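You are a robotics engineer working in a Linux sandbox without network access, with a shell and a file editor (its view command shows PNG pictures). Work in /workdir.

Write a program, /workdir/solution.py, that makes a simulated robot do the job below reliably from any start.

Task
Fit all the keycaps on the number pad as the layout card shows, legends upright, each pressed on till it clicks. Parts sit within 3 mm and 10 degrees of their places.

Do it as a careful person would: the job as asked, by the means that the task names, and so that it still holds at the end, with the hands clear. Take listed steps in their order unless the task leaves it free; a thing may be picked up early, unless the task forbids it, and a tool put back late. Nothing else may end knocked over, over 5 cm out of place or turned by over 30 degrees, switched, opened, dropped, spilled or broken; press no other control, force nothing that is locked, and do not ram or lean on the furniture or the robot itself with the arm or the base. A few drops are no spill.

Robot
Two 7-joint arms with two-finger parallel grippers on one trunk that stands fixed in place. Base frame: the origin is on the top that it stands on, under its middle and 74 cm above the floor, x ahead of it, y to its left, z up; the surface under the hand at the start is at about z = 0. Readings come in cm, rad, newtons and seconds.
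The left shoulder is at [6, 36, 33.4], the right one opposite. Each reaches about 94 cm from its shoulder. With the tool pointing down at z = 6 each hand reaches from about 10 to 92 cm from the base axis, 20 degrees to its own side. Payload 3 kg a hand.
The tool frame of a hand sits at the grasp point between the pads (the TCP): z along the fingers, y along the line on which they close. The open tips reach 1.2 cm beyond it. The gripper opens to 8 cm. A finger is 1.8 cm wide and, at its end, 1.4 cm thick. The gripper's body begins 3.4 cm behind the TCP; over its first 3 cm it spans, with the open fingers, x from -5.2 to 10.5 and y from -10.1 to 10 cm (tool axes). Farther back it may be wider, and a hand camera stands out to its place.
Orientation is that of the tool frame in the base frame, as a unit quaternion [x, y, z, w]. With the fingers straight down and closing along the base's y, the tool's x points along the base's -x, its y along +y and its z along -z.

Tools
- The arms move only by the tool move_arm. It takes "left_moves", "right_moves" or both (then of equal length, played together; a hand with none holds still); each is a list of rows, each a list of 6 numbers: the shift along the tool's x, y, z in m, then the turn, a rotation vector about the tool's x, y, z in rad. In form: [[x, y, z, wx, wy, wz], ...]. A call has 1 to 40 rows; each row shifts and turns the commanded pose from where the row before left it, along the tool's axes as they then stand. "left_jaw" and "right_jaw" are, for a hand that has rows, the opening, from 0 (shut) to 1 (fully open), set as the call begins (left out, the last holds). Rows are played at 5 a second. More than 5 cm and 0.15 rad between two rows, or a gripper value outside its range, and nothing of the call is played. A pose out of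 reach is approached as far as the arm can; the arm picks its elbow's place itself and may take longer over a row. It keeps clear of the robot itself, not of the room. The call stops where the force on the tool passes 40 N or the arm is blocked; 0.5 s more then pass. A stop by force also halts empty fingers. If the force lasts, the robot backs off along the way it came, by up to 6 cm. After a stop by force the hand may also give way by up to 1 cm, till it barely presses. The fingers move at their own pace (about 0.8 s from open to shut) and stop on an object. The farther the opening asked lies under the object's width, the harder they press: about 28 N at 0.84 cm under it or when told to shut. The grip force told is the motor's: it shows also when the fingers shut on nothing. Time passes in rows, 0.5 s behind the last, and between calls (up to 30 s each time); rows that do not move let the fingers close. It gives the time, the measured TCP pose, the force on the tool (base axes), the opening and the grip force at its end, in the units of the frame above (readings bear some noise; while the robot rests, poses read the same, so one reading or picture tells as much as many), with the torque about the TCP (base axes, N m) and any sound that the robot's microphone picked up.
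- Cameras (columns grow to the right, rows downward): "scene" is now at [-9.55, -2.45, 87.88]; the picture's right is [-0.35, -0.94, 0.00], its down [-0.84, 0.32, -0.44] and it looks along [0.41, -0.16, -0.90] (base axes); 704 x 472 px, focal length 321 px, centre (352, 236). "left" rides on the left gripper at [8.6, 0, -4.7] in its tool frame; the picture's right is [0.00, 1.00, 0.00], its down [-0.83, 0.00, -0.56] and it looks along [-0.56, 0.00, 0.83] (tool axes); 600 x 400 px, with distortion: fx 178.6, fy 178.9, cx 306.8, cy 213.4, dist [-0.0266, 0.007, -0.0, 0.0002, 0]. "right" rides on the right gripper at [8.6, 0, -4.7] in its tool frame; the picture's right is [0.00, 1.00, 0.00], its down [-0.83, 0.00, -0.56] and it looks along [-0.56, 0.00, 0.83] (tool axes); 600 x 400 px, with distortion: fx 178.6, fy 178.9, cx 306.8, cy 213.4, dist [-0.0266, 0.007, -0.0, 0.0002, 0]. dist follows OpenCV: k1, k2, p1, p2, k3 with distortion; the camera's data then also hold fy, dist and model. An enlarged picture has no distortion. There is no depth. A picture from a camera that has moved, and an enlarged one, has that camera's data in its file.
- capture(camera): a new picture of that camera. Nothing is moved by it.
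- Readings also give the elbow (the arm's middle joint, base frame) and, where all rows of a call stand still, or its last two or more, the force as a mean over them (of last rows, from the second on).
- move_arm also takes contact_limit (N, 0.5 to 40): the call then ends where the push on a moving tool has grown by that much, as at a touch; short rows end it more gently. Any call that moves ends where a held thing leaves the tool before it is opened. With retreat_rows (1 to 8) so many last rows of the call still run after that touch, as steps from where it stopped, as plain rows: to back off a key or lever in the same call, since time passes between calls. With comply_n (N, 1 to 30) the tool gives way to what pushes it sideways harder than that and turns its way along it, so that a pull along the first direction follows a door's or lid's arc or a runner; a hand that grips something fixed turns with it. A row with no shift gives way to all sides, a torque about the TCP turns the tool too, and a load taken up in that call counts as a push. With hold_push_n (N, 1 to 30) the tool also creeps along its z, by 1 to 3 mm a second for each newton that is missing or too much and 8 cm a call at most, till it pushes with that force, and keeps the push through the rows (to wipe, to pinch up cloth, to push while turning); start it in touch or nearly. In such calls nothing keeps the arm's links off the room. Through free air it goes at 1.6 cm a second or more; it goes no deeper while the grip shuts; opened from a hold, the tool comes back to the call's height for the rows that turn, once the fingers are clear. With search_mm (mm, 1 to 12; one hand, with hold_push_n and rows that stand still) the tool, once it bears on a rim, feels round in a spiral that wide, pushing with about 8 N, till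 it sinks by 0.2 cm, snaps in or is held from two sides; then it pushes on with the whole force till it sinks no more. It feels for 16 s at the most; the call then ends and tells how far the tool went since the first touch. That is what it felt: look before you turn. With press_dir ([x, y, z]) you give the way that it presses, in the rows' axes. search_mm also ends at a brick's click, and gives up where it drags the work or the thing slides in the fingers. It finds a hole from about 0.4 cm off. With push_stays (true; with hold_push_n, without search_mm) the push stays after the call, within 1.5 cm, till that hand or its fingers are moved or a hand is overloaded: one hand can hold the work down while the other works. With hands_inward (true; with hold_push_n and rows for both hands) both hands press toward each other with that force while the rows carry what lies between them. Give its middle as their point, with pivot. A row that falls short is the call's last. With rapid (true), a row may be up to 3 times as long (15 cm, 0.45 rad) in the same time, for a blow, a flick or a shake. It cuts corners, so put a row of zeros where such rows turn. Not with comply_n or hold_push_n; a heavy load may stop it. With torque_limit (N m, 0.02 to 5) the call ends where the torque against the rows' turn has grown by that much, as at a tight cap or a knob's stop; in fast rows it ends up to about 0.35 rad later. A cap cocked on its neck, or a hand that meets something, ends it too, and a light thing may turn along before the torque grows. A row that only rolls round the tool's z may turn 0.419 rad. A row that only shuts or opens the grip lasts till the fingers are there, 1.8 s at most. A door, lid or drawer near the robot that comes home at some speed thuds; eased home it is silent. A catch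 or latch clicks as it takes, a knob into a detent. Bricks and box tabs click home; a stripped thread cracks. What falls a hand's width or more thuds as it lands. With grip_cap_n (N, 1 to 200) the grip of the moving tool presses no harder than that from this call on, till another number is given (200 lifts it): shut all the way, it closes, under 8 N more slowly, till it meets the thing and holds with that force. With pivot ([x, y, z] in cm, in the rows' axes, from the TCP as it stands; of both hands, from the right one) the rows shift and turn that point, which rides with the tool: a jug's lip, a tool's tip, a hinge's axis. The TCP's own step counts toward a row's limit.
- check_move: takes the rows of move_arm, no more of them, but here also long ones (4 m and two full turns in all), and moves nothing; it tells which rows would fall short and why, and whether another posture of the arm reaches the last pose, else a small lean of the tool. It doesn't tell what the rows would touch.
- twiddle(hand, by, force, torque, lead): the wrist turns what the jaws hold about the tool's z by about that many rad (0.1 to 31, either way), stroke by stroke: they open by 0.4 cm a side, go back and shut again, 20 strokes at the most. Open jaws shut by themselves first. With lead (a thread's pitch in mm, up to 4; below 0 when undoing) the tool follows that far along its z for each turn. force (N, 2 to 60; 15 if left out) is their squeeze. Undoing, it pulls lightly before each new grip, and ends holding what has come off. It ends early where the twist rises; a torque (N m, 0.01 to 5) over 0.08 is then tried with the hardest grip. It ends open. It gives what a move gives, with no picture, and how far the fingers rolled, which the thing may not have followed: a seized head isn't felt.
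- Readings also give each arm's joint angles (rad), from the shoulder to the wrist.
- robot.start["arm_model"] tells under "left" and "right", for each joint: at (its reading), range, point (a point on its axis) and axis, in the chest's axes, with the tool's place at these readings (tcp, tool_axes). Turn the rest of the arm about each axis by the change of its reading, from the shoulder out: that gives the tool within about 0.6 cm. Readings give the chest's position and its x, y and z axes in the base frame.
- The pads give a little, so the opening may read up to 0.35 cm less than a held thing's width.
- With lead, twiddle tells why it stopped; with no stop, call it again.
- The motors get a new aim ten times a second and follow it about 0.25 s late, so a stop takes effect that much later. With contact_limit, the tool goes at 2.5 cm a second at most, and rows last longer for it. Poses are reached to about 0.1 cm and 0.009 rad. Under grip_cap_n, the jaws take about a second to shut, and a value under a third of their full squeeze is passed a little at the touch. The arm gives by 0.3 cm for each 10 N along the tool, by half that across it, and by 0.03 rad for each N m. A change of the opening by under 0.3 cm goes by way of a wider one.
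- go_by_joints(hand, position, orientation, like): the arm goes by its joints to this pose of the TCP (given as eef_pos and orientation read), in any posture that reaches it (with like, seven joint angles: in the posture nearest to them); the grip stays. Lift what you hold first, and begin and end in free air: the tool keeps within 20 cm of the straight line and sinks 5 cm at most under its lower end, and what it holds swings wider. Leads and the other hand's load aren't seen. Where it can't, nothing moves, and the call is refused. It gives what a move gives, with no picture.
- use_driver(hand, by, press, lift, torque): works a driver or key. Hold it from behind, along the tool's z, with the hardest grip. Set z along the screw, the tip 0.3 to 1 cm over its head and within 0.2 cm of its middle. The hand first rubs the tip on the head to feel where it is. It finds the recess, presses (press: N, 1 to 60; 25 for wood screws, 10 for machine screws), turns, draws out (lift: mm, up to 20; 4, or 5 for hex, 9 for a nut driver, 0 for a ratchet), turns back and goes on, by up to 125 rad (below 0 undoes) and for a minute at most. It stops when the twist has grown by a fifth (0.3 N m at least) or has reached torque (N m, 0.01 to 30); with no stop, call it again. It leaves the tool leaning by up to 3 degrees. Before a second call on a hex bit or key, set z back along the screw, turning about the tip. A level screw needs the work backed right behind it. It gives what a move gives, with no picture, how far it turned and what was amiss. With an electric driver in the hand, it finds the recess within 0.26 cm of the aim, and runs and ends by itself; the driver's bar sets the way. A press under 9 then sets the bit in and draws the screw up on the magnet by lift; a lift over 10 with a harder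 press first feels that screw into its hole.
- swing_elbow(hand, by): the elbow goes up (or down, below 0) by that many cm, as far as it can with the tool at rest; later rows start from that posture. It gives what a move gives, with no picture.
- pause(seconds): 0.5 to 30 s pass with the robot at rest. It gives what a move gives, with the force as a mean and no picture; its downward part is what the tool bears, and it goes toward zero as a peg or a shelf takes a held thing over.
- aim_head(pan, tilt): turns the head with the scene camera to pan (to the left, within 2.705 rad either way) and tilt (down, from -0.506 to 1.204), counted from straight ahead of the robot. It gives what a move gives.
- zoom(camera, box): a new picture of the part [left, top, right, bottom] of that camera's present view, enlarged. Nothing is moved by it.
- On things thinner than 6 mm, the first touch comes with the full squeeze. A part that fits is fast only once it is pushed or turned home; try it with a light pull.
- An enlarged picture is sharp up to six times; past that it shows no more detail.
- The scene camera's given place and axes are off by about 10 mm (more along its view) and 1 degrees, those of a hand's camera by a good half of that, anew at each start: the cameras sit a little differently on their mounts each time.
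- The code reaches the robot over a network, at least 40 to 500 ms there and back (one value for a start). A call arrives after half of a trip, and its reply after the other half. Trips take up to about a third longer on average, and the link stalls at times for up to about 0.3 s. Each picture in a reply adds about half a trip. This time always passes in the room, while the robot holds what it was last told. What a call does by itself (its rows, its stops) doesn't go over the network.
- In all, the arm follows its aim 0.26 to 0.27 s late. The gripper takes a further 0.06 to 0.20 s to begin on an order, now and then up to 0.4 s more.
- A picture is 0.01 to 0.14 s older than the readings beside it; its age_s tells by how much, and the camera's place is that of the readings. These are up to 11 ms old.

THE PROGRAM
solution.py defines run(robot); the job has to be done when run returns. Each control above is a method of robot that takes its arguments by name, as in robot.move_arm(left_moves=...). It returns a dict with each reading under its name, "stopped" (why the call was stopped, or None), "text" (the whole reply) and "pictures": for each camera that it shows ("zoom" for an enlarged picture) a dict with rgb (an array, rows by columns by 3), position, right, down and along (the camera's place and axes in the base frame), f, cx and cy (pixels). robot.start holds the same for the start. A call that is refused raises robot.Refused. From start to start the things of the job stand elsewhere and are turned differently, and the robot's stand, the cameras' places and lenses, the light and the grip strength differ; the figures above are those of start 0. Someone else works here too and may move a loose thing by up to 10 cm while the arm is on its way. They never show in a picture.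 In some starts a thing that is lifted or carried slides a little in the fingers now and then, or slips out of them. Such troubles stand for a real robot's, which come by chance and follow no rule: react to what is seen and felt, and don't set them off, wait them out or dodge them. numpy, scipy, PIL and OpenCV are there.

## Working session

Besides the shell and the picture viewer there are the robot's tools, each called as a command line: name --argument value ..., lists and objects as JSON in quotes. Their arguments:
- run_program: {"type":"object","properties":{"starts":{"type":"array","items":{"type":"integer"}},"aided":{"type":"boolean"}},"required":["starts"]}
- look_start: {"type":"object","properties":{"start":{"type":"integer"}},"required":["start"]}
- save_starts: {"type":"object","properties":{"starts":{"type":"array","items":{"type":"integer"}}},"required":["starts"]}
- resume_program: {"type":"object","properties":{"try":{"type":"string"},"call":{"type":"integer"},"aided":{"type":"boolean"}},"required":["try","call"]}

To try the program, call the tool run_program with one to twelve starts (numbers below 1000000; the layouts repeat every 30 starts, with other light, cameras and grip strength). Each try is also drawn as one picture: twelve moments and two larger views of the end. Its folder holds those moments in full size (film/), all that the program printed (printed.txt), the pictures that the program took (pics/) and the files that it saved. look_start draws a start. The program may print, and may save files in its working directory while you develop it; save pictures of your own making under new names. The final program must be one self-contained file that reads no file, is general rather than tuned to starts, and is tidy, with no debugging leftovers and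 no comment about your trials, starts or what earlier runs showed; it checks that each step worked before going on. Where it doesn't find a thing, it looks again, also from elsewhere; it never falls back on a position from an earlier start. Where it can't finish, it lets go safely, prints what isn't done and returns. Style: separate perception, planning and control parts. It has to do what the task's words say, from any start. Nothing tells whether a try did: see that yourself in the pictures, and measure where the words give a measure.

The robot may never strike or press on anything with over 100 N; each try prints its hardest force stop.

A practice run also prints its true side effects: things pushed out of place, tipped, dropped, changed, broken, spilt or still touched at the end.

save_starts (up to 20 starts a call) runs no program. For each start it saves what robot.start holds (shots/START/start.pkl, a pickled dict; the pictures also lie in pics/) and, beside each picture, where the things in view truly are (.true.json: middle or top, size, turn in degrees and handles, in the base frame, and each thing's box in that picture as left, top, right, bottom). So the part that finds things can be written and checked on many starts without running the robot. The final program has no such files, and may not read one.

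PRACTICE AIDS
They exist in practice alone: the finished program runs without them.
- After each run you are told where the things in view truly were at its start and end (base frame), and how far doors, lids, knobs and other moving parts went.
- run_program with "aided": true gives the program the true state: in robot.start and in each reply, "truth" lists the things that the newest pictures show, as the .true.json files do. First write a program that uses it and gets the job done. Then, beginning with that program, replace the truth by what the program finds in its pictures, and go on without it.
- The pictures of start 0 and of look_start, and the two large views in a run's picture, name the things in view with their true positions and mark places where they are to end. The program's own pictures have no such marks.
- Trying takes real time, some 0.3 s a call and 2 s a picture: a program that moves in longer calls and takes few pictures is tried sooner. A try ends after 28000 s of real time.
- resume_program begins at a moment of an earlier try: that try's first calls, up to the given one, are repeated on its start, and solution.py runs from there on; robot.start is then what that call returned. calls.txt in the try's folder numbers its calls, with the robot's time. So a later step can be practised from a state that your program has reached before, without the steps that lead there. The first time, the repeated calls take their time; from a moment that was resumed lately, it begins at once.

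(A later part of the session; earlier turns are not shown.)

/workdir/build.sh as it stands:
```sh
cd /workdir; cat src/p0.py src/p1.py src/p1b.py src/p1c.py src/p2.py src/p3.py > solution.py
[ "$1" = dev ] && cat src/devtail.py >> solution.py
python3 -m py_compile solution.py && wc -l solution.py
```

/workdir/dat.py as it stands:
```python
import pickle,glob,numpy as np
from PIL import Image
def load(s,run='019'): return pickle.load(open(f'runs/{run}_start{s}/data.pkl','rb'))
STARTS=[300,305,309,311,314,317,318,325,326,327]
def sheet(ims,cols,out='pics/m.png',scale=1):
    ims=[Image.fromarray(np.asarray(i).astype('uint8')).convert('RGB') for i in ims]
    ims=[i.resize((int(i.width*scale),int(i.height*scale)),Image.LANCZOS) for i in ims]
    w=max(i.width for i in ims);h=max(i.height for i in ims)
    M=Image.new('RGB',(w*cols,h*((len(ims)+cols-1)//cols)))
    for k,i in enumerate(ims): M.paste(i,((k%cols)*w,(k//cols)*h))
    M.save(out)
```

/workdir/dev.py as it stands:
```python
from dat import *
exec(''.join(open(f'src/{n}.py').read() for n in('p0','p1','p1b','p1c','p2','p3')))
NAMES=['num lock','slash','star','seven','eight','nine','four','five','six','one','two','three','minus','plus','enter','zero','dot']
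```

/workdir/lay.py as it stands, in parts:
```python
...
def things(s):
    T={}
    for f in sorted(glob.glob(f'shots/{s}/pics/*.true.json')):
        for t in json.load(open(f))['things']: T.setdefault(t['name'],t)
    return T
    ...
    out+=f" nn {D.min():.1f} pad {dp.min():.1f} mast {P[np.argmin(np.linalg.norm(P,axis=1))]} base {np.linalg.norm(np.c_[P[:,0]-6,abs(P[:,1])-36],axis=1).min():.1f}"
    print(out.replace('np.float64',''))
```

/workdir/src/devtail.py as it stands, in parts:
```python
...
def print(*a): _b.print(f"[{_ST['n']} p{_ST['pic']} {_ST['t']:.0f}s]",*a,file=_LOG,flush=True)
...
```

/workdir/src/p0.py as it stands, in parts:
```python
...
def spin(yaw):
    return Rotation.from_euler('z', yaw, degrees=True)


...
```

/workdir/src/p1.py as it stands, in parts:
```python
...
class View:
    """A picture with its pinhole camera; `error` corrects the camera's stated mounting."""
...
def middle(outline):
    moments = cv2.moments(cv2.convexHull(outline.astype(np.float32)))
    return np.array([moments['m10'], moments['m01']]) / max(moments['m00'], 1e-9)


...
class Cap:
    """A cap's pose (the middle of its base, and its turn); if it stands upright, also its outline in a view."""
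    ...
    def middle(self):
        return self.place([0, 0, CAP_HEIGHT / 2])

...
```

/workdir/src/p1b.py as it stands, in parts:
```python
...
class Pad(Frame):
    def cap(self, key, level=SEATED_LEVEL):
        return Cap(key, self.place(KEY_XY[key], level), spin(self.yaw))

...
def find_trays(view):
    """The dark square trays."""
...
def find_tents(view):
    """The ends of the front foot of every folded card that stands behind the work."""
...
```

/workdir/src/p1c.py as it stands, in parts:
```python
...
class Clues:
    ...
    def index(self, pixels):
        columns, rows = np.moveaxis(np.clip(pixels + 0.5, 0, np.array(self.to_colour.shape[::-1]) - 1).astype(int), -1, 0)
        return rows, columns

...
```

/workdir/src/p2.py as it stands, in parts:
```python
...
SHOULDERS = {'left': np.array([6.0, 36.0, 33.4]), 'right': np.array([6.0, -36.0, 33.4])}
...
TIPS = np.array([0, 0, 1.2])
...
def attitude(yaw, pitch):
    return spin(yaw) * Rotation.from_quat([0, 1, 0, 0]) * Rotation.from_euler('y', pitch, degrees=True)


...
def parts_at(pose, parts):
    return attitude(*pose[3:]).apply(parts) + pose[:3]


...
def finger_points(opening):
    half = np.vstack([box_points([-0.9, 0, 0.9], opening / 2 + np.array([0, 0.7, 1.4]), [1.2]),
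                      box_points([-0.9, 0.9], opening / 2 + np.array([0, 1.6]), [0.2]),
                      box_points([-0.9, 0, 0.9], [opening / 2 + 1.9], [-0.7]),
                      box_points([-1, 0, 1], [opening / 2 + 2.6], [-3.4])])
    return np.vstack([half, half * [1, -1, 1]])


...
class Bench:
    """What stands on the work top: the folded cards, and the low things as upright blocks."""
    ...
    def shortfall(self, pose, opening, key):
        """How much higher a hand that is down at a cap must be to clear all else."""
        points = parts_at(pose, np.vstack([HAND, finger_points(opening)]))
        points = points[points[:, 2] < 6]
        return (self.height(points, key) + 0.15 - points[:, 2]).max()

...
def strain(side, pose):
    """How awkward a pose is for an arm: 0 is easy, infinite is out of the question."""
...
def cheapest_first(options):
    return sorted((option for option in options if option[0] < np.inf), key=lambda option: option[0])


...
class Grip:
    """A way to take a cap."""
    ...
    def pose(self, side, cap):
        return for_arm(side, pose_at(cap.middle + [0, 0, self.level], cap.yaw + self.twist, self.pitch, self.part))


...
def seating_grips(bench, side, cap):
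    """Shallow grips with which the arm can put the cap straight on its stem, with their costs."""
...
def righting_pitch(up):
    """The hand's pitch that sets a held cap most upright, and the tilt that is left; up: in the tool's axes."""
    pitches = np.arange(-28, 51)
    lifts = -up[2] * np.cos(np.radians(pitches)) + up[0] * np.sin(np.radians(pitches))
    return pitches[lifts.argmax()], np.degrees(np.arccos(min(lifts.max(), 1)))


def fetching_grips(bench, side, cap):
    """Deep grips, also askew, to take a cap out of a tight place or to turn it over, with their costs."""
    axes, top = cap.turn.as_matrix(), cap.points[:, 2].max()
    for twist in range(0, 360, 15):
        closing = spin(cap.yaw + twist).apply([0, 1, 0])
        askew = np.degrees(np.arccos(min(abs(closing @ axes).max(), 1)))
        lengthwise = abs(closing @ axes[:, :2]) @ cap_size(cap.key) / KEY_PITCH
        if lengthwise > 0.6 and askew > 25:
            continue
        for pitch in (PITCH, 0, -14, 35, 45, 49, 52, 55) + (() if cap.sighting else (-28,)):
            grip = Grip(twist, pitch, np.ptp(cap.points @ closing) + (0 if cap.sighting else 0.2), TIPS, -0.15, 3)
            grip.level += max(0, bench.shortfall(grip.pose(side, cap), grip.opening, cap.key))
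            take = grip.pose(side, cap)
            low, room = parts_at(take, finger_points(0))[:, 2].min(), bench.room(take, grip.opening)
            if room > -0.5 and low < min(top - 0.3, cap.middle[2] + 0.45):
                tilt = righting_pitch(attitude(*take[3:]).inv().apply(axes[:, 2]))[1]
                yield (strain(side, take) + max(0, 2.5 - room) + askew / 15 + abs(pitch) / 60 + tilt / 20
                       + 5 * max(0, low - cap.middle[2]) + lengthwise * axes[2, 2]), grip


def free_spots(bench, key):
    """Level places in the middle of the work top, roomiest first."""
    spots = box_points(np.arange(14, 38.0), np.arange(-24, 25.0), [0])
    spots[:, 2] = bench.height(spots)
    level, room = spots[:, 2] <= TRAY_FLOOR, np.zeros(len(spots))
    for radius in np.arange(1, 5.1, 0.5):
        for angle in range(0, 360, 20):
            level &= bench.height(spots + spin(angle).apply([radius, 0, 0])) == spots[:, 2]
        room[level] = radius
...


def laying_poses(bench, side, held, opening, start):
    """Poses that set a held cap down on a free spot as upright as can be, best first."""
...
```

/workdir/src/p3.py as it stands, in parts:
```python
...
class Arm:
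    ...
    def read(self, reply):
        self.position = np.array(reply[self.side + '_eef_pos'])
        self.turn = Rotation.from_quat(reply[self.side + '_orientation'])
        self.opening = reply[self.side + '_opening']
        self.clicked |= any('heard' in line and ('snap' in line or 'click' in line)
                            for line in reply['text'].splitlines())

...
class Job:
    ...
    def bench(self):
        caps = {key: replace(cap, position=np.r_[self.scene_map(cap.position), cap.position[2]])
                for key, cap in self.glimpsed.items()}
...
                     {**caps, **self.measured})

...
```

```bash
        self.areas, self.spots = [], []  # where to look for missing caps: from high up, and closely
        self.tried = {key: [] for key in KEYS}  # the hand poses that have been tried for a cap
        self.attempts = dict.fromkeys(KEYS, 0)
        self.pressed = set()  # caps that have been pressed where they were found

    @property
    def bench(self):
        caps = {key: replace(cap, position=np.r_[self.scene_map(cap.position), cap.position[2]])
                for key, cap in self.glimpsed.items()}
        trays = [Frame(*self.scene_map([tray.x, tray.y]), tray.yaw) for tray in self.trays]
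        return Bench([self.scene_map(foot) for foot in self.tents], trays, self.pad, self.seated,
                     {**caps, **self.measured})

    @property
    def missing(self):
        held = {arm.held.key for arm in self.arms if arm.held}
        return set(KEYS) - self.seated - held - set(self.glimpsed) - set(self.measured)

    def colours(self, keys):
        return {key: self.legends[key].colour for key in keys}

    def forget(self, key):
        self.glimpsed.pop(key, None)
        self.measured.pop(key, None)

    # ---- getting about ---------------------------------------------------------------

    def park(self, arm):
        if not arm.parked:
            arm.swing(STATIONS)
            arm.parked = True

    def enter(self, arm):
        """Bring one arm over the work in a fresh posture, with the other out of its way."""
        for other in self.arms:
            if other is not arm:
                self.park(other)
        stations = STATIONS[-2::-1] if arm.parked else STATIONS[:1]
        arm.parked = False
        arm.swing(stations)

    def find_route(self, arm, goal, then=()):
        return next((way for way in routes(self.bench, arm.pose, goal) if arm.reaches(way + list(then))), None)

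    def go_to_any(self, arm, poses, **options):
        """Go to the first of the poses that there is a way to; gives whether there was one."""
        for pose in poses:
            way = self.find_route(arm, pose)
            if way:
                arm.travel(way, **options)
                return True
        return False

    # ---- looking with the scene camera -----------------------------------------------

    def scene(self, pan=0.0, tilt=1.2):
        self.robot.aim_head(pan=pan, tilt=tilt)
        return View(self.robot.capture(camera='scene')['pictures']['scene'])

    def scene_zoom(self, box):
        return View(self.robot.zoom(camera='scene', box=[int(v) for v in box])['pictures']['zoom'])

    def read_card(self):
        for pan, tilt in ((0, 1.2), (0, 0.9), (0.4, 0.9), (-0.4, 0.9)):
            wide = self.scene(pan, tilt)
            box = find_chart(wide)
            if box is not None:
                wider = np.array(box) + np.array([-1, 0, 1, 0]) * (box[2] - box[0]) / 3
                self.legends = read_chart(self.scene_zoom(np.clip(wider, 0, wide.rgb.shape[1::-1] * 2)))
                if self.legends:
                    return
        raise Setback('the layout card could not be read')

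    def survey(self, pan):
        """Look the work top over with both arms out of the picture; gives the pad as seen."""
        for arm in self.arms:
            self.park(arm)
        wide = self.scene(pan)
        self.tents, self.trays = find_tents(wide) or self.tents, max(find_trays(wide), self.trays, key=len)
        tiles = [self.scene_zoom(zoom_box(wide, np.array([x, y, 1.0]), 12))
                 for x in (9, 28, 47) for y in (36, 12, -12, -36)]
        pad = find_pad(tiles, self.colours(self.seated), (5, 48, -35, 35))
        if pad is None or not self.tents:
            raise Setback('the pad and the card were not both seen')
        self.pad = Pad(*self.scene_map([pad.x, pad.y]), pad.yaw)
        self.glimpsed, self.measured = find_caps(tiles, self.legends, set(KEYS) - self.seated), {}
        self.areas, self.spots = [], []
        if self.missing:
            known = [pad.points] + [cap.points for cap in self.glimpsed.values()]
            odd = [np.r_[self.scene_map(spot), 0] for tile in tiles
                   for spot in odd_spots(tile, set(self.colours(self.missing).values()), known)]
            odd = sorted(filter(self.bench.open_ground, odd), key=lambda spot: np.linalg.norm(spot - CENTRE))
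            self.areas = spread_out([*np.array(BLIND_SPOTS[:1], float), *odd, *np.array(BLIND_SPOTS[1:], float)], 8)
        return pad

    # ---- looking with a hand's camera ------------------------------------------------

    def calibrate(self, arm):
        """Learn how the hand's camera sits, from the pad's stems seen from all round."""
        self.enter(arm)
        sightings = []
        for group in calibration_poses(self.bench, arm.side):
            if self.go_to_any(arm, group, opening=2.2):
                view = arm.look(self.pad.place([0, 0], STEM_LEVEL), 8.5)
                pad = find_pad([view], {}, round_about(self.pad, 6))
                if pad is not None:
                    self.pad = pad
                    sightings.append((view, see_stems(view, pad, KEYS)))
        if len(sightings) < 4:
            raise Setback(f'the {arm.side} camera saw the pad from too few sides')
        error, pad, misfit = calibrate(sightings, self.pad)
        if misfit > 0.025:
            raise Setback(f'the {arm.side} camera could not be calibrated')
        arm.camera_error, self.pad = error, pad

    def look_over_pad(self, arm):
        """Find the pad anew from above; gives the keys whose stems or seated caps show."""
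        centre = self.pad.place([0, 0], STEM_LEVEL)
        for height, radius in ((16, 8), (26, 17)):
            if self.go_to_any(arm, overhead_poses(self.bench, arm.side, centre, height, arm.pose), step=3):
                view = arm.look(centre, radius)
                pad = find_pad([view], self.colours(self.seated), round_about(self.pad, radius - 4))
                if pad is not None:
                    pad, seen = track_pad(view, pad, self.seated, self.legends, arm.in_the_way())
                if pad is not None:
                    self.pad = pad
                    return seen
        raise Setback('the pad was not found')

    def arm_over(self, point, height):
        """Bring a hand's camera over a point; gives that arm."""
        for arm in sorted(self.arms, key=lambda arm: arm.parked):
            poses = overhead_poses(self.bench, arm.side, point, height, arm.pose)
            if poses and arm.parked:
                self.enter(arm)
            if self.go_to_any(arm, poses):
                return arm
        raise Setback('neither arm gets over the place')

    def scan(self, point):
        """Look an area over for spots where a missing cap may lie."""
        arm, bench = self.arm_over(point, 24), self.bench
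        known = [self.pad.points, arm.in_the_way()] + [cap.points for cap in bench.caps.values()]
        spots = odd_spots(arm.look(point, 15), set(self.colours(self.missing).values()), known)
        self.spots += sorted(filter(bench.open_ground, spots), key=lambda spot: np.linalg.norm(spot - point))[:4]
        if np.linalg.norm(self.pad.place([0, 0], 0) - point) < 20:
            self.spots.append(self.pad.place([0, 0], STEM_LEVEL))

    def inspect(self, point):
        """Find the missing caps that lie at a spot, from above and then from one side after the other."""
        reach = 7 if self.bench.over('pad', point) else 2
        arm = self.arm_over(point, 16)
        views = [arm.look(point, reach + 2)]
        upright = {key: cap for key, cap in find_caps(views, self.legends, self.missing).items()
                   if self.bench.height(cap.points).max() < 1}
        self.measured.update(upright)
        if upright:
            return
        for bearing in range(0, 360, 90):
            eyes = [spin(bearing + aside).apply([7.5, 0, 15]) for aside in (0, 30, -30)]
            if self.go_to_any(arm, looking_poses(self.bench, arm.side, point, eyes, arm.pose)[:4]):
                views.append(arm.look(point, reach + 2))
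        while len(views) > 1 and self.missing:
            stray = self.recognise(views, point, reach)
            if stray is None:
                return
            self.measured[stray.key] = stray

    def recognise(self, views, point, reach):
        """The missing cap that fits the views best, if any does; of like caps, that with the nearest stem."""
        bench, kinds, finds = self.bench, {}, []
        for key in self.missing:
            kinds.setdefault((self.legends[key].colour, *cap_size(key)), []).append(key)
        for (colour, *_), keys in kinds.items():
            cap, misfit = find_stray(views, keys[0], colour, bench.places_round(point, reach), bench.free)
            if misfit < STRAY_MISFIT:
                key = min(keys, key=lambda key: np.linalg.norm(self.pad.cap(key).middle - cap.middle))
                finds.append((misfit, replace(cap, key=key)))
        return min(finds, key=lambda find: find[0])[1] if finds else None

    def sight(self, arm, cap):
        """The exact pose of an upright cap, from close above it."""
        key = cap.key
        found = find_caps([arm.look(cap.middle, 3.5 + cap_size(key).sum() / 2)], self.legends, [key]).get(key)
        if found is None:
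            self.forget(key)
            self.areas.insert(0, cap.position)
            raise Setback('the cap is not where it was seen')
        found = fit_cap(replace(found, position=np.r_[found.position[:2], self.bench.floor(found.position)]))[0]
        if key in self.glimpsed:
            self.scene_map.learn(self.glimpsed.pop(key).position, found.position)
        self.measured[key] = found
        if np.linalg.norm(found.position - cap.position) > 2 or abs(wrap(found.yaw - cap.yaw)) > 10:
            raise Setback('the cap has been moved')
        return found

    # ---- handling a cap --------------------------------------------------------------

    def pick(self, arm, cap, grip, way):
        """Go to the cap, grip it and lift it."""
        self.attempts[cap.key] += 1
        arm.travel(way, opening=grip.opening)
        if cap.sighting:
            cap = self.sight(arm, cap)
        take = grip.pose(arm.side, cap)
        if self.bench.shortfall(take, grip.opening, cap.key) > 0.15:
            raise Setback('there is no room for the fingers')
        point, above = parts_at(take, grip.part), cap.points[:, 2].max() + 0.4 - parts_at(take, TIPS)[2] + 0.6
        arm.travel([raised(take, above)], 1.0)
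        arm.settle(grip.part, point + [0, 0, above], 0.12, 0.3, 3)
        self.forget(cap.key)
        self.spots.insert(0, cap.middle)
        self.pressed.discard(cap.key)
        if arm.lower(arm.at(grip.part)[2] - point[2], 5, 0.2) and arm.at(grip.part)[2] > point[2] + 0.15:
            raise Setback('a finger met something')
        arm.settle(grip.part, point, 0.15, 0.05, 4)
        arm.set_fingers(0)
        if not grip.holds(arm.opening):
            arm.set_fingers(grip.opening)
            raise Setback('the fingers did not close on the cap as planned')
        self.spots.pop(0)
        inward = arm.turn.inv()
        arm.held = Cap(cap.key, inward.apply(cap.position - arm.position), inward * cap.turn)
        arm.held.position[1] -= arm.held.middle[1]
        arm.travel([carrying_pose(arm.pose, arm.held)], 1.0)

    def release(self, arm):
        """Open the fingers a little, and draw them up clear of the cap."""
        arm.set_fingers(arm.opening + 0.8)
        self.spots.insert(0, arm.cap.middle)
        arm.held = None
        arm.move([raised(arm.pose, 0.7)], 0.2)
        arm.travel([drawn_back(raised(arm.pose, 2), 0)], 1.5)

    def put_down(self, arm):
        """Set the held cap on a free spot."""
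        for pose in laying_poses(self.bench, arm.side, arm.held, arm.opening, arm.pose)[:12]:
            way = self.find_route(arm, carrying_pose(pose, arm.held), [pose])
            if way:
                arm.travel(way, 3.0)
                arm.travel([raised(pose, 1.0)], 1.0)
                arm.lower(arm.position[2] - pose[2] + 0.05, 3)
                self.release(arm)
                return
        raise Setback('there is no place to put the cap down')

    def over_stem(self, arm, grip, level):
        """The hand's pose that holds the cap over its stem, with its base at a level."""
        cap = self.pad.cap(arm.held.key, level)
        return for_arm(arm.side, pose_at(cap.position, cap.yaw + grip.twist, grip.pitch, arm.held.position))

    def hover(self, arm, grip):
        """Bring the held cap over its stem, and make sure of the hold, the pad and the stem."""
        key = arm.held.key
        for _ in range(4):
            if not self.go_to_any(arm, [hover_pose(self.over_stem(arm, grip, RESTING_LEVEL), key)], step=3):
                raise Setback('there is no way to the pad')
            stem = self.pad.place(KEY_XY[key], STEM_LEVEL)
            view = arm.look(stem, 5)
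            if not shows_cap(view, arm.cap, self.legends[key]):
                raise Setback('the cap has slid in the fingers')
            pad, seen = track_pad(view, self.pad, self.seated, self.legends, arm.in_the_way())
            if pad is None:
                self.look_over_pad(arm)
                continue
            self.pad = pad
            if key not in seen and self.missing:
                self.spots.append(stem)
                raise Setback('the stem is covered')
            if np.linalg.norm(pad.place(KEY_XY[key], STEM_LEVEL) - stem) < 0.4:
                return
        raise Setback('the pad does not lie still')

    def lay_on_stem(self, arm, grip):
        base, above = arm.held.position, self.pad.cap(arm.held.key, SEATED_TOP + 0.25).position
        # The fingertips may push the seated neighbours down, but not to the end of their travel.
        level = max(RESTING_LEVEL - 0.02, PRESSED_TOP + 0.11 + arm.at(base)[2] - arm.at(PINCH)[2])
        arm.move([self.over_stem(arm, grip, above[2])], 0.7)
        for tries_left in (2, 1, 0):
            arm.settle(base, above, 0.05, 0.2, 6)
            if arm.lower(arm.at(base)[2] - level, 4) and arm.at(base)[2] > level + 0.2:
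                self.spots.append(above)
                raise Setback('something lies in the way on the pad')
            if arm.settle(base, np.r_[above[:2], level], 0.07, 0.1, 3) or not tries_left:
                break
            above[2] = level + 0.5
            arm.move([raised(arm.pose, 0.5)], 0.3)
        self.release(arm)

    def press(self, arm, key):
        """From above a cap that lies on its stem, press it home with the shut fingers."""
        cap = self.pad.cap(key, RESTING_LEVEL)
        if not shows_cap(arm.look(cap.middle, 3.5), cap, self.legends[key]):
            raise Setback('the cap does not lie right on its stem')
        start = cap.place([0, 0, CAP_HEIGHT + 0.4])
        arm.set_fingers(0)
        arm.move([pose_at(start, arm.pose[3], PITCH, PRESS)], 1.0)
        arm.settle(PRESS, start, 0.12, 0.2, 3)
        arm.clicked = False
        for force in (5, 7, 9):
            arm.lower(arm.at(PRESS)[2] - PRESSED_TOP + 0.35, force, 0.06)
            level = arm.at(PRESS)[2]
            if arm.clicked or level > PRESSED_TOP + 0.27:
                break
        arm.move([raised(arm.pose, 0.8)], 0.2)
        arm.travel([drawn_back(raised(arm.pose, 1.5), 0)], 1.5)
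        if not arm.clicked and level > PRESSED_TOP + 0.06:
            raise Setback('the cap did not go home')
        self.seated.add(key)
        self.spots.pop(0)

    def let_go(self, arm):
        """Get rid of a held cap: on a free spot, or else gently on what lies below."""
        with suppress(Setback):
            if arm.opening > EMPTY:
                arm.travel([carrying_pose(arm.pose, arm.held)], 1.0)
                self.put_down(arm)
        if arm.held and arm.opening > EMPTY:
            arm.lower(arm.cap.points[:, 2].min(), 3, 0.3)
        if arm.held:
            self.areas.insert(0, arm.cap.position * [1, 1, 0])
            arm.held = None
            arm.set_fingers(arm.opening + 0.8)

    # ---- the steps; each gives whether the arm had a way to do it --------------------

    def seat(self, arm, cap, grip):
        take, put = grip.pose(arm.side, cap), grip.pose(arm.side, self.pad.cap(cap.key))
        lifted = raised(take, CLEAR_LEVEL)
        onward = next(routes(self.bench, lifted, hover_pose(put, cap.key)), None)
        way = onward and self.find_route(arm, drawn_back(take, 4.5), [take, lifted, *onward, raised(put, -0.5)])
        if way:
            self.pick(arm, cap, grip, way)
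            self.hover(arm, grip)
            self.lay_on_stem(arm, grip)
            self.press(arm, cap.key)
        return bool(way)

    def fetch(self, arm, cap, grip):
        take = grip.pose(arm.side, cap)
        way = self.find_route(arm, drawn_back(take, 4.5), [take, raised(take, CLEAR_LEVEL)])
        if way:
            self.pick(arm, cap, grip, way)
            self.put_down(arm)
            self.enter(arm)
        return bool(way)

    def finish(self, arm, cap, pose):
        if not self.go_to_any(arm, [pose], opening=2.2):
            return False
        self.pressed.add(cap.key)
        self.forget(cap.key)
        self.spots.insert(0, cap.middle)
        self.press(arm, cap.key)
        return True

    # ---- the order of work -----------------------------------------------------------

    def options(self):
        """What can be done next, the most pressing first: (step, arm, cap, its argument, the hand's pose)."""
        bench = self.bench
        caps = [cap for key, cap in bench.caps.items() if self.attempts[key] < ATTEMPTS]
        on_pad = [cap for cap in caps if bench.height(cap.points, cap.key).max() > 1.5 and not cap.sighting]
        resting = [cap for cap in on_pad if cap.key not in self.pressed
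                   and np.linalg.norm(cap.middle - self.pad.cap(cap.key, RESTING_LEVEL).middle) < 0.35]

        def ranked(step, caps, ways):
            options = [(cost + 2.5 * arm.parked, step, arm, cap, way) for cap in caps for arm in self.arms
                       for cost, way in ways(bench, arm.side, cap)]
            return [option[1:] for option in cheapest_first(options)]

        yield from ranked(self.finish, resting, pressing_poses)
        yield from ranked(self.fetch, on_pad, fetching_grips)
        yield from ranked(self.seat, [cap for cap in caps if cap.sighting], seating_grips)
        yield from ranked(self.fetch, caps, fetching_grips)

    def untried(self, arm, cap, pose):
        return not any(side == arm.side and (abs(pose - other) < [1, 1, 0.3, 7, 1]).all()
                       for side, other in self.tried[cap.key])

    def step(self):
        """Do the next thing; gives whether there was any."""
        if not self.missing:
            self.areas, self.spots = [], []
        if self.spots or self.areas:
            self.inspect(self.spots.pop(0)) if self.spots else self.scan(self.areas.pop(0))
            return True
        for step, arm, cap, way in self.options():
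            pose = way.pose(arm.side, cap) if isinstance(way, Grip) else way
            if self.untried(arm, cap, pose):
                if arm.parked:
                    self.enter(arm)
                    return True
                self.tried[cap.key].append((arm.side, pose))
                if step(arm, cap, way):
                    return True
        return False

    def recover(self):
        """After a setback: empty the working hand, and bring its arm into a fresh posture."""
        for arm in self.arms:
            if not arm.parked:
                with suppress(Setback):
                    if arm.held:
                        self.let_go(arm)
                    arm.rise(8, 1.0)
                    self.enter(arm)

    def work(self):
        """Go on step by step, as long as there is anything to do."""
        for _ in range(400):
            try:
                if not self.step():
                    return
            except Setback:
                self.recover()

    def prepare(self):
        for arm in self.arms:
            arm.rise(38)
        for arm in sorted(self.arms, key=lambda arm: -arm.position[1] * OUTWARD[arm.side]):
            arm.swing(STATIONS[1:])
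            arm.parked = True
        self.read_card()
        for pan in (0, 0.2, -0.2):
            with suppress(Setback):
                seen = self.survey(pan).place([0, 0], 0)
                for arm in self.arms:
                    self.calibrate(arm)
                if np.linalg.norm(seen - self.pad.place([0, 0], 0)) < 4:
                    self.scene_map.learn(seen, self.pad.place([0, 0], 0))
                    return
        raise Setback('the hand cameras could not be set against the pad')

    def do(self):
        self.prepare()
        self.work()
        for _ in range(3):
            if len(self.seated) < len(KEYS):
                with suppress(Setback):
                    self.survey(0)
                    self.look_over_pad(self.arm_over(self.pad.place([0, 0], STEM_LEVEL), 16))
                    self.spots.append(self.pad.place([0, 0], STEM_LEVEL))
                self.tried, self.attempts = {key: [] for key in KEYS}, dict.fromkeys(KEYS, 0)
                self.work()
        self.seated &= set(self.look_over_pad(self.arm_over(self.pad.place([0, 0], STEM_LEVEL), 16)))

    def clear_away(self):
        for arm in self.arms:
            with suppress(Setback):
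                if arm.held:
                    self.let_go(arm)
                arm.rise(38)


def run(robot):
    job = Job(robot)
    try:
        job.do()
    except Setback as setback:
        print(f'Stopped because {setback}.')
    job.clear_away()
    left = [f'row {GRID[key][1] + 1}, column {GRID[key][0] + 1}' for key in KEYS if key not in job.seated]
    print('Not done: the caps in ' + '; '.join(left) if left else 'All the caps are fitted.')
EOF
python3 - <<'EOF'
p=open('/workdir/src/p0.py').read()
p=p.replace('from dataclasses','from contextlib import suppress\nfrom dataclasses')
open('/workdir/src/p0.py','w').write(p)
p=open('/workdir/src/p2.py').read()
p=p.replace('''    level: float  # and lies that much higher

    @property
    def opening(self):
        return self.width + 0.8
''','''    level: float  # and lies that much higher
    slack: float  # by how much the shut fingers' opening may fall short of the width

    @property
    def opening(self):
        return self.width + 0.8

    def holds(self, opening):
        return max(self.width - self.slack, EMPTY) < opening < self.width + min(self.slack + 0.02, 0.5)
''')
p=p.replace("Grip(twist, PITCH, 1.4 + extra, PINCH, CAP_HEIGHT / 2 - GRIP_DEPTH)","Grip(twist, PITCH, 1.4 + extra, PINCH, CAP_HEIGHT / 2 - GRIP_DEPTH, 0.08)")
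p=p.replace("(0 if cap.sighting else 0.2), TIPS, -0.15)","(0 if cap.sighting else 0.2), TIPS, -0.15, 3)")
p=p.replace("GRIP_DEPTH = 0.4\n","GRIP_DEPTH = 0.4\nEMPTY = 0.6  # fingers that shut farther than this hold no cap\n")
p=p.replace('''def hover_pose(pose, key):''','''def carrying_pose(pose, held):
    """The pose raised till the held cap is clear of the work."""
    return raised(pose, max(0, CLEAR_LEVEL + 0.4 - parts_at(pose, held.points)[:, 2].min()))


def hover_pose(pose, key):''')
p=p.replace('''def pressing_poses(bench, side, key):
    """Poses over a cap that lies on its stem, from which to look at it and press it."""
    top = bench.pad.place(KEY_XY[key], RESTING_LEVEL + CAP_HEIGHT + 3)
    poses = [for_arm(side, pose_at(top, bench.pad.yaw + twist, PITCH, PRESS)) for twist in (0, 90, 180, 270)]
    return [pose for _, pose in cheapest_first((strain(side, pose), pose) for pose in poses
                                               if bench.room(raised(pose, -3.5)) > 0)]
''','''def pressing_poses(bench, side, cap):
    """Poses over a cap that lies on its stem, from which to look at it and press it, with their costs."""
    top = bench.pad.place(KEY_XY[cap.key], RESTING_LEVEL + CAP_HEIGHT + 2.5)
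    for twist in (0, 90, 180, 270):
        pose = for_arm(side, pose_at(top, bench.pad.yaw + twist, PITCH, PRESS))
        if bench.room(raised(pose, -3)) > 0:
            yield strain(side, pose), pose
''')
p=p.replace('''def looking_poses(bench''','''def spread_out(points, gap):
    """The points in their order, without those that lie near an earlier one."""
    kept = []
    for point in points:
        if all(np.linalg.norm(point - other) > gap for other in kept):
            kept.append(point)
    return kept


def round_about(frame, reach):
    return frame.x - reach, frame.x + reach, frame.y - reach, frame.y + reach


def looking_poses(bench''')
p=p.replace('''    chosen = []
    for i in np.argsort(np.linalg.norm(spots - CENTRE, axis=1) / 10 - room):
        if room[i] > 1.9 + cap_size(key).sum() / 2 and all(np.linalg.norm(spots[i] - spot) > 3 for spot in chosen):
            chosen.append(spots[i])
    return chosen[:12]
''','''    order = np.argsort(np.linalg.norm(spots - CENTRE, axis=1) / 10 - room)
    return spread_out(spots[order][room[order] > 1.9 + cap_size(key).sum() / 2], 3)[:12]
''')
open('/workdir/src/p2.py','w').write(p)
EOF
cat > src/devtail.py <<'EOF'

# ---- development harness
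import time as _time, pickle as _pickle, traceback as _tb, builtins as _b
NAMES=['num lock','slash','star','seven','eight','nine','four','five','six','one','two','three','minus','plus','enter','zero','dot']
_LOG=open('log.txt','w'); _TR={}; _ST={'n':0,'t':0,'pic':0,'chk':0}; _EV=[]
def print(*a): _b.print(f"[{_ST['n']} p{_ST['pic']} {_ST['t']:.0f}s]",*a,file=_LOG,flush=True)
def _ev(s): _EV.append(s); print('!!',s)
class _Proxy:
    def __init__(s,r): s._r=r; s.start=r.start; s.Refused=r.Refused; s._f=open('replies.txt','w')
    def __getattr__(s,n):
        def f(**k):
            try: L=getattr(s._r,n)(**k)
            except s._r.Refused as e: _ev(f'REFUSED {n} {str(e)[:150]}'); raise
            _ST['n']+=1; _ST['t']=L.get('t',_ST['t']); _ST['L']=L
            for t in L.get('truth',[]) if L.get('pictures') else []: _TR[t['name']]=t
            for p in L.get('pictures',{}).values():
                _ST['pic']+=1; q=dict(p); q['rgb']=cv2.imencode('.png',p['rgb'])[1]; q['n']=_ST['n']; q['truth']=L.get('truth')
                _pickle.dump(q,open(f"v{_ST['pic']:03d}.pkl",'wb'))
            s._f.write(f"--- {_ST['n']} {n} {({a:(b if 'moves' not in a else len(b)) for a,b in k.items()})}\n{L['text'][:900]}\n"); s._f.flush()
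            if L.get('stopped') and 'as was asked' not in L['stopped']: _ev('STOP '+L['stopped'][:90])
            if 'heard' in L['text'] and 'snap' not in L['text']: _ev('HEARD '+str([l for l in L['text'].splitlines() if 'heard' in l]))
            return L
        return f
def _truth(k): return _TR.get(NAMES[k]+' keycap')
def _wrap(owner,name,after=None,before=None):
    o=getattr(owner,name) if owner else globals()[name]
    def f(*a,**k):
        if before: before(*a)
        r=o(*a,**k)
        if after: after(r,*a)
        return r
    f.__name__=name
    if owner: setattr(owner,name,f)
    else: globals()[name]=f
def _r(x,n=2): return np.round(np.asarray(x,float),n).tolist()
def _err(c):
    t=_truth(c.key); return t and ('err',_r(c.middle-t['centre']),round(wrap(c.yaw-t['yaw']),1),'tilt',t.get('tilt'))
def _tilt(c): return round(np.degrees(np.arccos(np.clip(c.turn.apply([0,0,1])[2],-1,1))))
def _sb(s,m): Exception.__init__(s,m); _ev('setback: '+m[:100])
Setback.__init__=_sb
for _n in('seat','fetch','finish'):
    _wrap(Job,_n,lambda r,*a:r or print('  refused'),lambda j,arm,c,g,_n=_n:print(_n,arm.side,NAMES[c.key],_r(c.middle,1),round(c.yaw),'tilt',_tilt(c),(g.twist,g.pitch,round(g.width,2),round(g.level,2)) if isinstance(g,Grip) else _r(g)))
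_wrap(Job,'sight',lambda c,*a:print('  sight',_r(c.position),round(c.yaw,1),_err(c)))
_wrap(Job,'pick',lambda r,j,arm,*a:print('  held',_r(arm.held.position),'opening',arm.opening))
_wrap(Job,'release',None,lambda j,arm:print('  release',_r(arm.cap.position),'tilt',_tilt(arm.cap),'off',_r(arm.cap.position-j.pad.cap(arm.held.key).position),'opening',arm.opening))
_wrap(Job,'scan',lambda r,j,p:print('  spots',_r(j.spots,1)),lambda j,p:print('scan',_r(p,1),[NAMES[k] for k in j.missing]))
_wrap(Job,'inspect',lambda r,j,p:print('  still missing',[NAMES[k] for k in j.missing]),lambda j,p:print('inspect',_r(p,1),[NAMES[k] for k in j.missing]))
_wrap(Job,'survey',lambda r,j,p:print('survey',r,len(j.glimpsed),'trays',len(j.trays),'tents',_r(j.tents,1),'areas',_r(j.areas,1)))
_wrap(Job,'look_over_pad',lambda r,j,a:print('  pad',j.pad,len(r)))
_wrap(Job,'enter',None,lambda j,a:print('  enter',a.side))
_wrap(None,'calibrate',lambda r,s,p:print('calibrated',len(s),_r(r[0],3),round(r[2],4),r[1]))
_wrap(None,'track_pad',lambda r,v,p,*a:print('  track',r[0] and _r([r[0].x-p.x,r[0].y-p.y,r[0].yaw-p.yaw]),len(r[1])))
def _shown(r,v,c,l):
    s,p=read_legend(v,c,l,margin=12); print('  shows',r,round(s,2),_r(p-c.position),_err(c))
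_wrap(None,'shows_cap',_shown)
def _low(r,arm,by,force,*a): print('    lower',force,r,'pinch',_r(arm.at(PINCH)[2]),'F',_ST['L'].get(arm.side+'_wrist_force'),'click' if 'snap' in _ST['L']['text'] else '')
_wrap(Arm,'lower',_low)
def _stray(r,views,key,colour,places,free):
    c,m=r; print('  stray',NAMES[key],len(views),len(places),round(m,3),c and (_r(c.middle),'tilt',_tilt(c),_err(c)))
_wrap(None,'find_stray',_stray)
def _dump(j,views,point,reach):
    _pickle.dump(dict(pic=_ST['pic'],n=len(views),point=point,reach=reach,err=[np.r_[a.camera_error] for a in j.arms if not a.parked][0],missing=j.missing,seated=j.seated,pad=(j.pad.x,j.pad.y,j.pad.yaw),trays=[(t.x,t.y,t.yaw) for t in j.trays],caps={k:(c.position,c.turn.as_quat()) for k,c in j.bench.caps.items()},truth=dict(_TR)),open(f"rec{_ST['pic']:03d}.pkl",'wb'))
_wrap(Job,'recognise',None,_dump)
_wrap(Job,'read_card',lambda r,j:_pickle.dump([(l.colour,l.face) for l in j.legends],open('legends.pkl','wb')))
_run=run
def run(robot):
    t0=_time.time()
    try: _run(_Proxy(robot))
    except Exception: print(_tb.format_exc()); _b.print(_tb.format_exc()[-600:])
    print('real',round(_time.time()-t0)); _b.print(len(_EV),'events;',''.join(open('log.txt').readlines()[-2:])[-300:])
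EOF
sed -i "s/('p0','p1','p1b')/('p0','p1','p1b','p1c','p2','p3')/" dev.py; sh build.sh dev; python3 -m pyflakes solution.py 2>/dev/null | head; sed -n 1,30p v14.py
```

```text
1696 solution.py
from dev import *
import lay
TRAY_SIDE=18.0
def find_trays(view):
    """The middle and turn of each dark square tray."""
    cell = 0.25
    xs, ys = np.arange(4, 58, cell), np.arange(-48, 48, cell)
    light = view.sample(view.tints[..., 2], np.dstack([*np.meshgrid(xs, ys, indexing='ij'), np.full((len(xs), len(ys)), 0.6)]))
    dark = opened(closed(light < -0.45, 3), 7)
    trays = []
    for outline in blobs(opened(cv2.fillPoly(dark, blobs(dark), 1), 9), 200 / cell ** 2):
        centre, sides, angle = cv2.minAreaRect(outline[:, ::-1].astype(np.float32) * cell)
        print('   ',np.round(np.array(centre)+[4,-48],1),np.round(sides,1),round(wrap(angle,90),1))
    return light,dark
ims=[]
for s in STARTS:
    D,T=load(s); v=View(D[0][2]); print(s,[(t['centre'],t['yaw']) for n,t in T.items() if 'tray' in n])
    light,dark=find_trays(v)
    ims.append(np.clip(160+100*light,0,255)[::-1,::-1]); ims.append(dark[::-1,::-1]*255)
sheet(ims,4,scale=.7)
```

```bash
cd /workdir && cat > v15.py <<'EOF'
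from dev import *
import time,lay
for s in STARTS:
    D,T=load(s)
    if s==300: print([(d[0],d[1]) for d in D][:20])
    wide=View(D[0][2]); tents=find_tents(wide); trays=find_trays(wide)
    T0=lay.things(s%30); T0.update(T)
    p=T0['number pad']; pad=Pad(*p['centre'][:2],p['yaw'])
    caps={}
    for k,n in enumerate(NAMES):
        t=T0.get(n+' keycap')
        if t: caps[k]=Cap(k,np.array(t['centre'])-[0,0,.6],spin(t['yaw']),(1,1))
    b=Bench(tents,trays,pad,set(),caps)
    t0=time.time(); out=[]
    for k,c in caps.items():
        o=cheapest_first((cost,side,g) for side in SHOULDERS for cost,g in seating_grips(b,side,c))
        if not o or o[0][0]>3:
            t1=time.time()
            f=cheapest_first((cost,side,g) for side in SHOULDERS for cost,g in fetching_grips(b,side,c))
            out.append(f"\n    {NAMES[k]} {c.position.round(1)} seat {[round(x[0],1) for x in o]} fetch {len(f)} {[(round(x[0],1),x[1],x[2].twist,x[2].pitch,round(x[2].level,2)) for x in f[:3]]} {time.time()-t1:.1f}s")
    print(s,len(caps),len(trays),len(tents),pad,round(time.time()-t0,1),*out)
t0=time.time(); print(len(free_spots(b,0)),time.time()-t0)
held=Cap(0,np.array([0,0,2.]),attitude(0,15).inv()); t0=time.time(); print(laying_poses(b,'left',held,1.6,np.zeros(5))[:2],time.time()-t0)
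EOF
python3 v15.py 2>&1 | sed 's/np.float64//g' | cut -c1-260
```

```text
[('wide', {'stopped': None, 'text': 'taken', 'taken': '', 'truth': [{'name': 'number pad', 'centre': [18.2, -5.4, 1.1], 'size': [9.0, 11.7, 2.2], 'yaw': 97.0, 'tilt': 0, 'foot_top_z': [0.0, 2.3]}, {'name': 'num lock keycap', 'centre': [34.9, -8.4, 0.6], 'size'
300 16 2 2 Pad(x=18.2, y=-5.4, yaw=97.0) 11.3 
    slash [ 41.2 -10.5   0. ] seat [] fetch 62 [((0.8), 'left', 180, 49, (0.68)), ((1.0), 'left', 180, 45, (0.22)), ((1.5), 'left', 180, 35, (0.1))] 1.7s 
    star [ 33.6 -38.4   0. ] seat [(3.1), (3.9), (4.5)] fetch 131 [((0.9), 'right', 180, 15, -0.15), ((1.0), 'right', 90, 45, (0.22)), ((1.1), 'right', 90, 35, (0.1))] 2.0s 
    eight [ 6.2 -6.5  0. ] seat [] fetch 45 [((0.2), 'left', 270, -14, -0.15), ((1.2), 'left', 285, -14, -0.15), ((1.4), 'left', 255, -14, -0.15)] 2.1s 
    four [ 42.6 -17.9   0. ] seat [] fetch 40 [((0.8), 'left', 0, 45, (0.22)), ((0.8), 'left', 0, 49, (0.26)), ((1.0), 'left', 0, 52, (0.59))] 1.9s 
    one [7.8 6.3 0. ] seat [] fetch 93 [((0.3), 'right', 90, -14, (-0.03)), ((0.6), 'right', 270, 35, (0.42)), ((0.8), 'left', 180, 45, (0.22))] 1.9s 
    enter [50.7 13.8  0. ] seat [(5.7)] fetch 25 [((2.0), 'left', 15, 0, -0.15), ((2.0), 'right', 270, 55, (0.59)), ((2.1), 'right', 270, 52, (0.29))] 1.2s
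305 15 2 2 Pad(x=37.0, y=6.6, yaw=87.0) 6.1 
    num lock [43.2 28.   0. ] seat [(3.4), (3.4)] fetch 116 [((0.4), 'left', 0, 0, -0.15), ((0.6), 'left', 0, -14, -0.15), ((1.0), 'left', 345, 0, -0.15)] 1.7s 
    eight [ 14.4 -19.6   0. ] seat [] fetch 84 [((0.0), 'left', 180, 0, -0.15), ((0.2), 'left', 180, -14, -0.15), ((0.8), 'right', 0, 45, (0.22))] 2.0s 
    six [13.3 26.   0. ] seat [] fetch 18 [((2.5), 'left', 345, 52, (0.39)), ((3.0), 'left', 345, 55, (0.84)), ((3.2), 'left', 0, 49, (0.68))] 1.9s
309 15 2 2 Pad(x=27.8, y=3.5, yaw=-90.0) 8.9 
    star [ 12.1 -25.5   0. ] seat [] fetch 24 [((1.6), 'right', 270, 55, (0.59)), ((2.3), 'right', 270, 52, (0.29)), ((2.5), 'right', 285, 55, (0.59))] 1.8s 
    five [37.8  9.2  0. ] seat [] fetch 32 [((0.3), 'left', 180, 15, (0.25)), ((0.5), 'right', 0, -14, (0.26)), ((0.6), 'left', 180, 35, (0.22))] 1.8s 
    two [ 44.2 -16.3   0. ] seat [] fetch 63 [((0.3), 'right', 0, -14, -0.15), ((0.6), 'left', 0, -14, -0.15), ((0.8), 'left', 180, 45, (0.22))] 1.8s 
    three [ 3.8 24.8  0. ] seat [] fetch 12 [((2.8), 'left', 180, 55, (0.59)), ((4.3), 'left', 195, 55, (0.59)), ((4.5), 'left', 180, 52, (0.29))] 1.8s 
    plus [ 7.4 -7.3  0. ] seat [] fetch 53 [((0.2), 'left', 270, -14, -0.15), ((0.6), 'left', 90, 35, (0.1)), ((0.7), 'left', 270, 0, -0.15)] 1.2s
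311 16 2 2 Pad(x=27.8, y=8.5, yaw=-90.0) 4.1 
    nine [47.2 31.1  0. ] seat [] fetch 19 [((3.1), 'left', 270, -14, -0.15), ((4.1), 'left', 285, -14, -0.15), ((4.2), 'right', 180, 49, (0.68))] 1.9s 
    six [21.2 35.6  0. ] seat [] fetch 14 [((3.1), 'right', 150, -14, -0.15), ((3.4), 'left', 300, 52, (0.59)), ((3.5), 'left', 300, 49, (0.5))] 1.8s
314 15 2 2 Pad(x=27.8, y=8.5, yaw=-90.0) 7.3 
    slash [17.4 33.9  0. ] seat [] fetch 4 [((3.3), 'left', 0, 55, (0.99)), ((3.8), 'left', 0, 52, (0.59)), ((4.9), 'right', 0, 55, (0.99))] 1.7s 
    eight [ 4.2 22.   0. ] seat [] fetch 38 [((2.5), 'right', 0, -14, -0.15), ((2.7), 'right', 150, 45, (0.22)), ((2.8), 'right', 150, 49, (0.26))] 1.7s 
    nine [45.6 34.1  0. ] seat [] fetch 63 [((1.3), 'left', 285, -14, -0.15), ((2.0), 'left', 300, 0, -0.15), ((2.0), 'left', 285, 0, -0.15)] 1.8s 
    three [28.2 37.3  0. ] seat [] fetch 19 [((1.3), 'left', 0, 35, (0.48)), ((2.2), 'left', 15, 52, (0.48)), ((2.3), 'left', 15, 49, (0.48))] 1.6s
317 17 2 2 Pad(x=27.8, y=3.5, yaw=-90.0) 10.5 
    num lock [17.8 35.8  0. ] seat [] fetch 8 [((2.1), 'left', 0, 55, (0.59)), ((2.6), 'left', 345, 55, (0.59)), ((3.6), 'left', 330, 55, (0.59))] 1.6s 
    slash [45.  30.2  0. ] seat [] fetch 6 [((3.9), 'right', 270, 49, (0.68)), ((4.0), 'right', 270, 45, (0.22)), ((4.9), 'right', 255, 49, (0.68))] 1.7s 
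    star [ 18.9 -24.5   0. ] seat [] fetch 81 [((0.0), 'left', 180, 0, -0.15), ((0.2), 'left', 180, -14, -0.15), ((0.9), 'right', 0, 49, (0.26))] 1.8s 
    nine [42.9 19.1  0. ] seat [] fetch 25 [((2.5), 'right', 0, 35, (0.1)), ((2.7), 'right', 15, 52, (0.59)), ((2.7), 'right', 15, 49, (0.26))] 1.5s 
    two [42.3  2.7  0. ] seat [] fetch 27 [((1.8), 'right', 180, 49, (0.64)), ((1.9), 'right', 180, 45, (0.22)), ((2.2), 'left', 180, 49, (0.64))] 1.8s 
    minus [38.2  3.9  0. ] seat [] fetch 63 [((1.6), 'left', 345, 35, (0.22)), ((1.6), 'right', 285, 35, (0.22)), ((1.6), 'right', 270, 35, (0.1))] 1.5s
318 15 2 2 Pad(x=21.1, y=3.3, yaw=-5.0) 5.5 
    slash [44.4 -8.2  0. ] seat [] fetch 34 [((0.9), 'right', 90, 49, (0.68)), ((1.0), 'left', 90, 49, (0.68)), ((1.1), 'right', 90, 45, (0.22))] 1.7s 
    four [ 43.6 -19.1   0. ] seat [] fetch 29 [((1.1), 'right', 270, 49, (0.58)), ((1.2), 'right', 270, 45, (0.22)), ((1.3), 'left', 270, 49, (0.58))] 1.7s 
    one [16.4 21.7  0. ] seat [] fetch 64 [((0.0), 'right', 270, 0, -0.15), ((0.2), 'right', 270, -14, -0.15), ((0.8), 'left', 90, 49, (0.68))] 1.7s
325 15 2 2 Pad(x=15.5, y=-1.9, yaw=-90.0) 5.9 
    eight [35.6 -6.2  0. ] seat [] fetch 54 [((2.6), 'left', 180, 0, -0.15), ((2.6), 'right', 0, 0, -0.15), ((2.8), 'right', 30, 45, (0.39))] 1.6s 
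    one [22.  27.5  0. ] seat [] fetch 32 [((0.5), 'right', 0, -14, (0.26)), ((1.0), 'left', 180, 45, (0.62)), ((1.1), 'left', 180, 49, (0.68))] 1.6s 
    plus [  6.7 -22.1   0. ] seat [] fetch 12 [((3.0), 'right', 285, 52, (0.63)), ((3.0), 'right', 285, 49, (0.26)), ((3.7), 'left', 15, 45, (0.22))] 1.1s 
    enter [10.5 19.5  0. ] seat [] fetch 39 [((0.0), 'right', 270, 0, -0.15), ((0.2), 'right', 270, -14, -0.15), ((0.8), 'left', 90, 49, (0.26))] 1.1s
326 17 2 2 Pad(x=17.1, y=4.5, yaw=77.0) 10.4 
    nine [31.1  8.4  0. ] seat [] fetch 73 [((0.3), 'left', 270, 15, (0.25)), ((0.5), 'right', 90, -14, (0.26)), ((0.6), 'left', 270, 35, (0.1))] 1.8s 
    five [17.5 25.6  0. ] seat [] fetch 39 [((1.1), 'right', 270, 35, (0.1)), ((1.2), 'right', 15, -14, -0.15), ((1.2), 'right', 75, -14, -0.15)] 1.7s 
    six [20.8 37.9  0. ] seat [] fetch 53 [((1.3), 'left', 180, 52, (0.29)), ((1.4), 'left', 180, 55, (0.59)), ((1.4), 'left', 180, 49, (0.26))] 1.8s 
    two [44.5  0.7  0. ] seat [] fetch 54 [((0.9), 'right', 270, 49, (0.26)), ((0.9), 'right', 270, 45, (0.22)), ((1.0), 'right', 270, 52, (0.29))] 1.6s 
    three [42.4  5.5  0. ] seat [] fetch 76 [((0.8), 'right', 180, 45, (0.22)), ((0.8), 'right', 180, 49, (0.68)), ((0.9), 'right', 180, 35, (0.1))] 1.8s 
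    enter [52.1 26.6  0. ] seat [] fetch 3 [((2.6), 'left', 90, 0, -0.15), ((2.9), 'left', 75, 0, -0.15), ((4.3), 'left', 75, -14, -0.15)] 1.1s
327 15 2 2 Pad(x=27.8, y=-6.5, yaw=-90.0) 6.3 
    four [  7.8 -24.9   0. ] seat [] fetch 8 [((3.1), 'right', 180, 55, (0.59)), ((4.1), 'right', 165, 55, (0.59)), ((5.1), 'right', 195, 55, (0.59))] 1.6s 
    minus [  8.4 -19.2   0. ] seat [] fetch 63 [((0.0), 'left', 90, 0, -0.15), ((0.2), 'left', 90, -14, -0.15), ((0.8), 'right', 270, 49, (0.26))] 1.8s 
    plus [ 27.6 -39.2   0. ] seat [(3.3)] fetch 68 [((0.8), 'right', 90, 45, (0.22)), ((1.0), 'right', 90, 35, (0.1)), ((1.5), 'right', 90, 49, (0.26))] 1.3s 
    enter [5.9 7.2 0. ] seat [] fetch 56 [((0.2), 'right', 270, -14, -0.15), ((0.8), 'right', 90, 45, (0.22)), ((0.8), 'right', 90, 49, (0.26))] 1.1s
12 0.515815019607544
[array([2.75176381e+01, 8.00000000e+00, 2.33185165e+00, 1.42108547e-14,
       1.50000000e+01]), array([ 27.44828774,   7.74118095,   2.33185165, -30.        ,
        15.        ])] 1.0175726413726807
```

```bash
cd /workdir && python3 - <<'EOF'
p=open('/workdir/src/p2.py').read()
old=p[p.index("            grip = Grip(twist, pitch, np.ptp"):p.index("def free_spots")]
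new='''            width = np.ptp(cap.points @ closing) + (0 if cap.sighting else 0.2)
            grip = Grip(twist, pitch, width, TIPS - [np.clip(pitch / 80, -0.5, 0.5), 0, 0], -0.2, 3)
            grip.level += max(0, bench.shortfall(grip.pose(side, cap), grip.opening, cap.key))
            take = grip.pose(side, cap)
            low, room = parts_at(take, finger_points(0))[:, 2].min(), bench.room(take, grip.opening)
            if room > -0.5 and low < min(top - 0.3, cap.middle[2] + 0.45):
                tilt = righting_pitch(attitude(*take[3:]).inv().apply(axes[:, 2]))[1]
                yield (strain(side, take) + max(0, 2.5 - room) + askew / 15 + abs(pitch) / 40 + tilt / 20
                       + 4 * max(0, low + 0.15 - cap.middle[2]) + lengthwise * axes[2, 2]), grip


'''
p=p.replace(old,new)
open('/workdir/src/p2.py','w').write(p)
EOF
sh build.sh dev
```

```text
1697 solution.py
```

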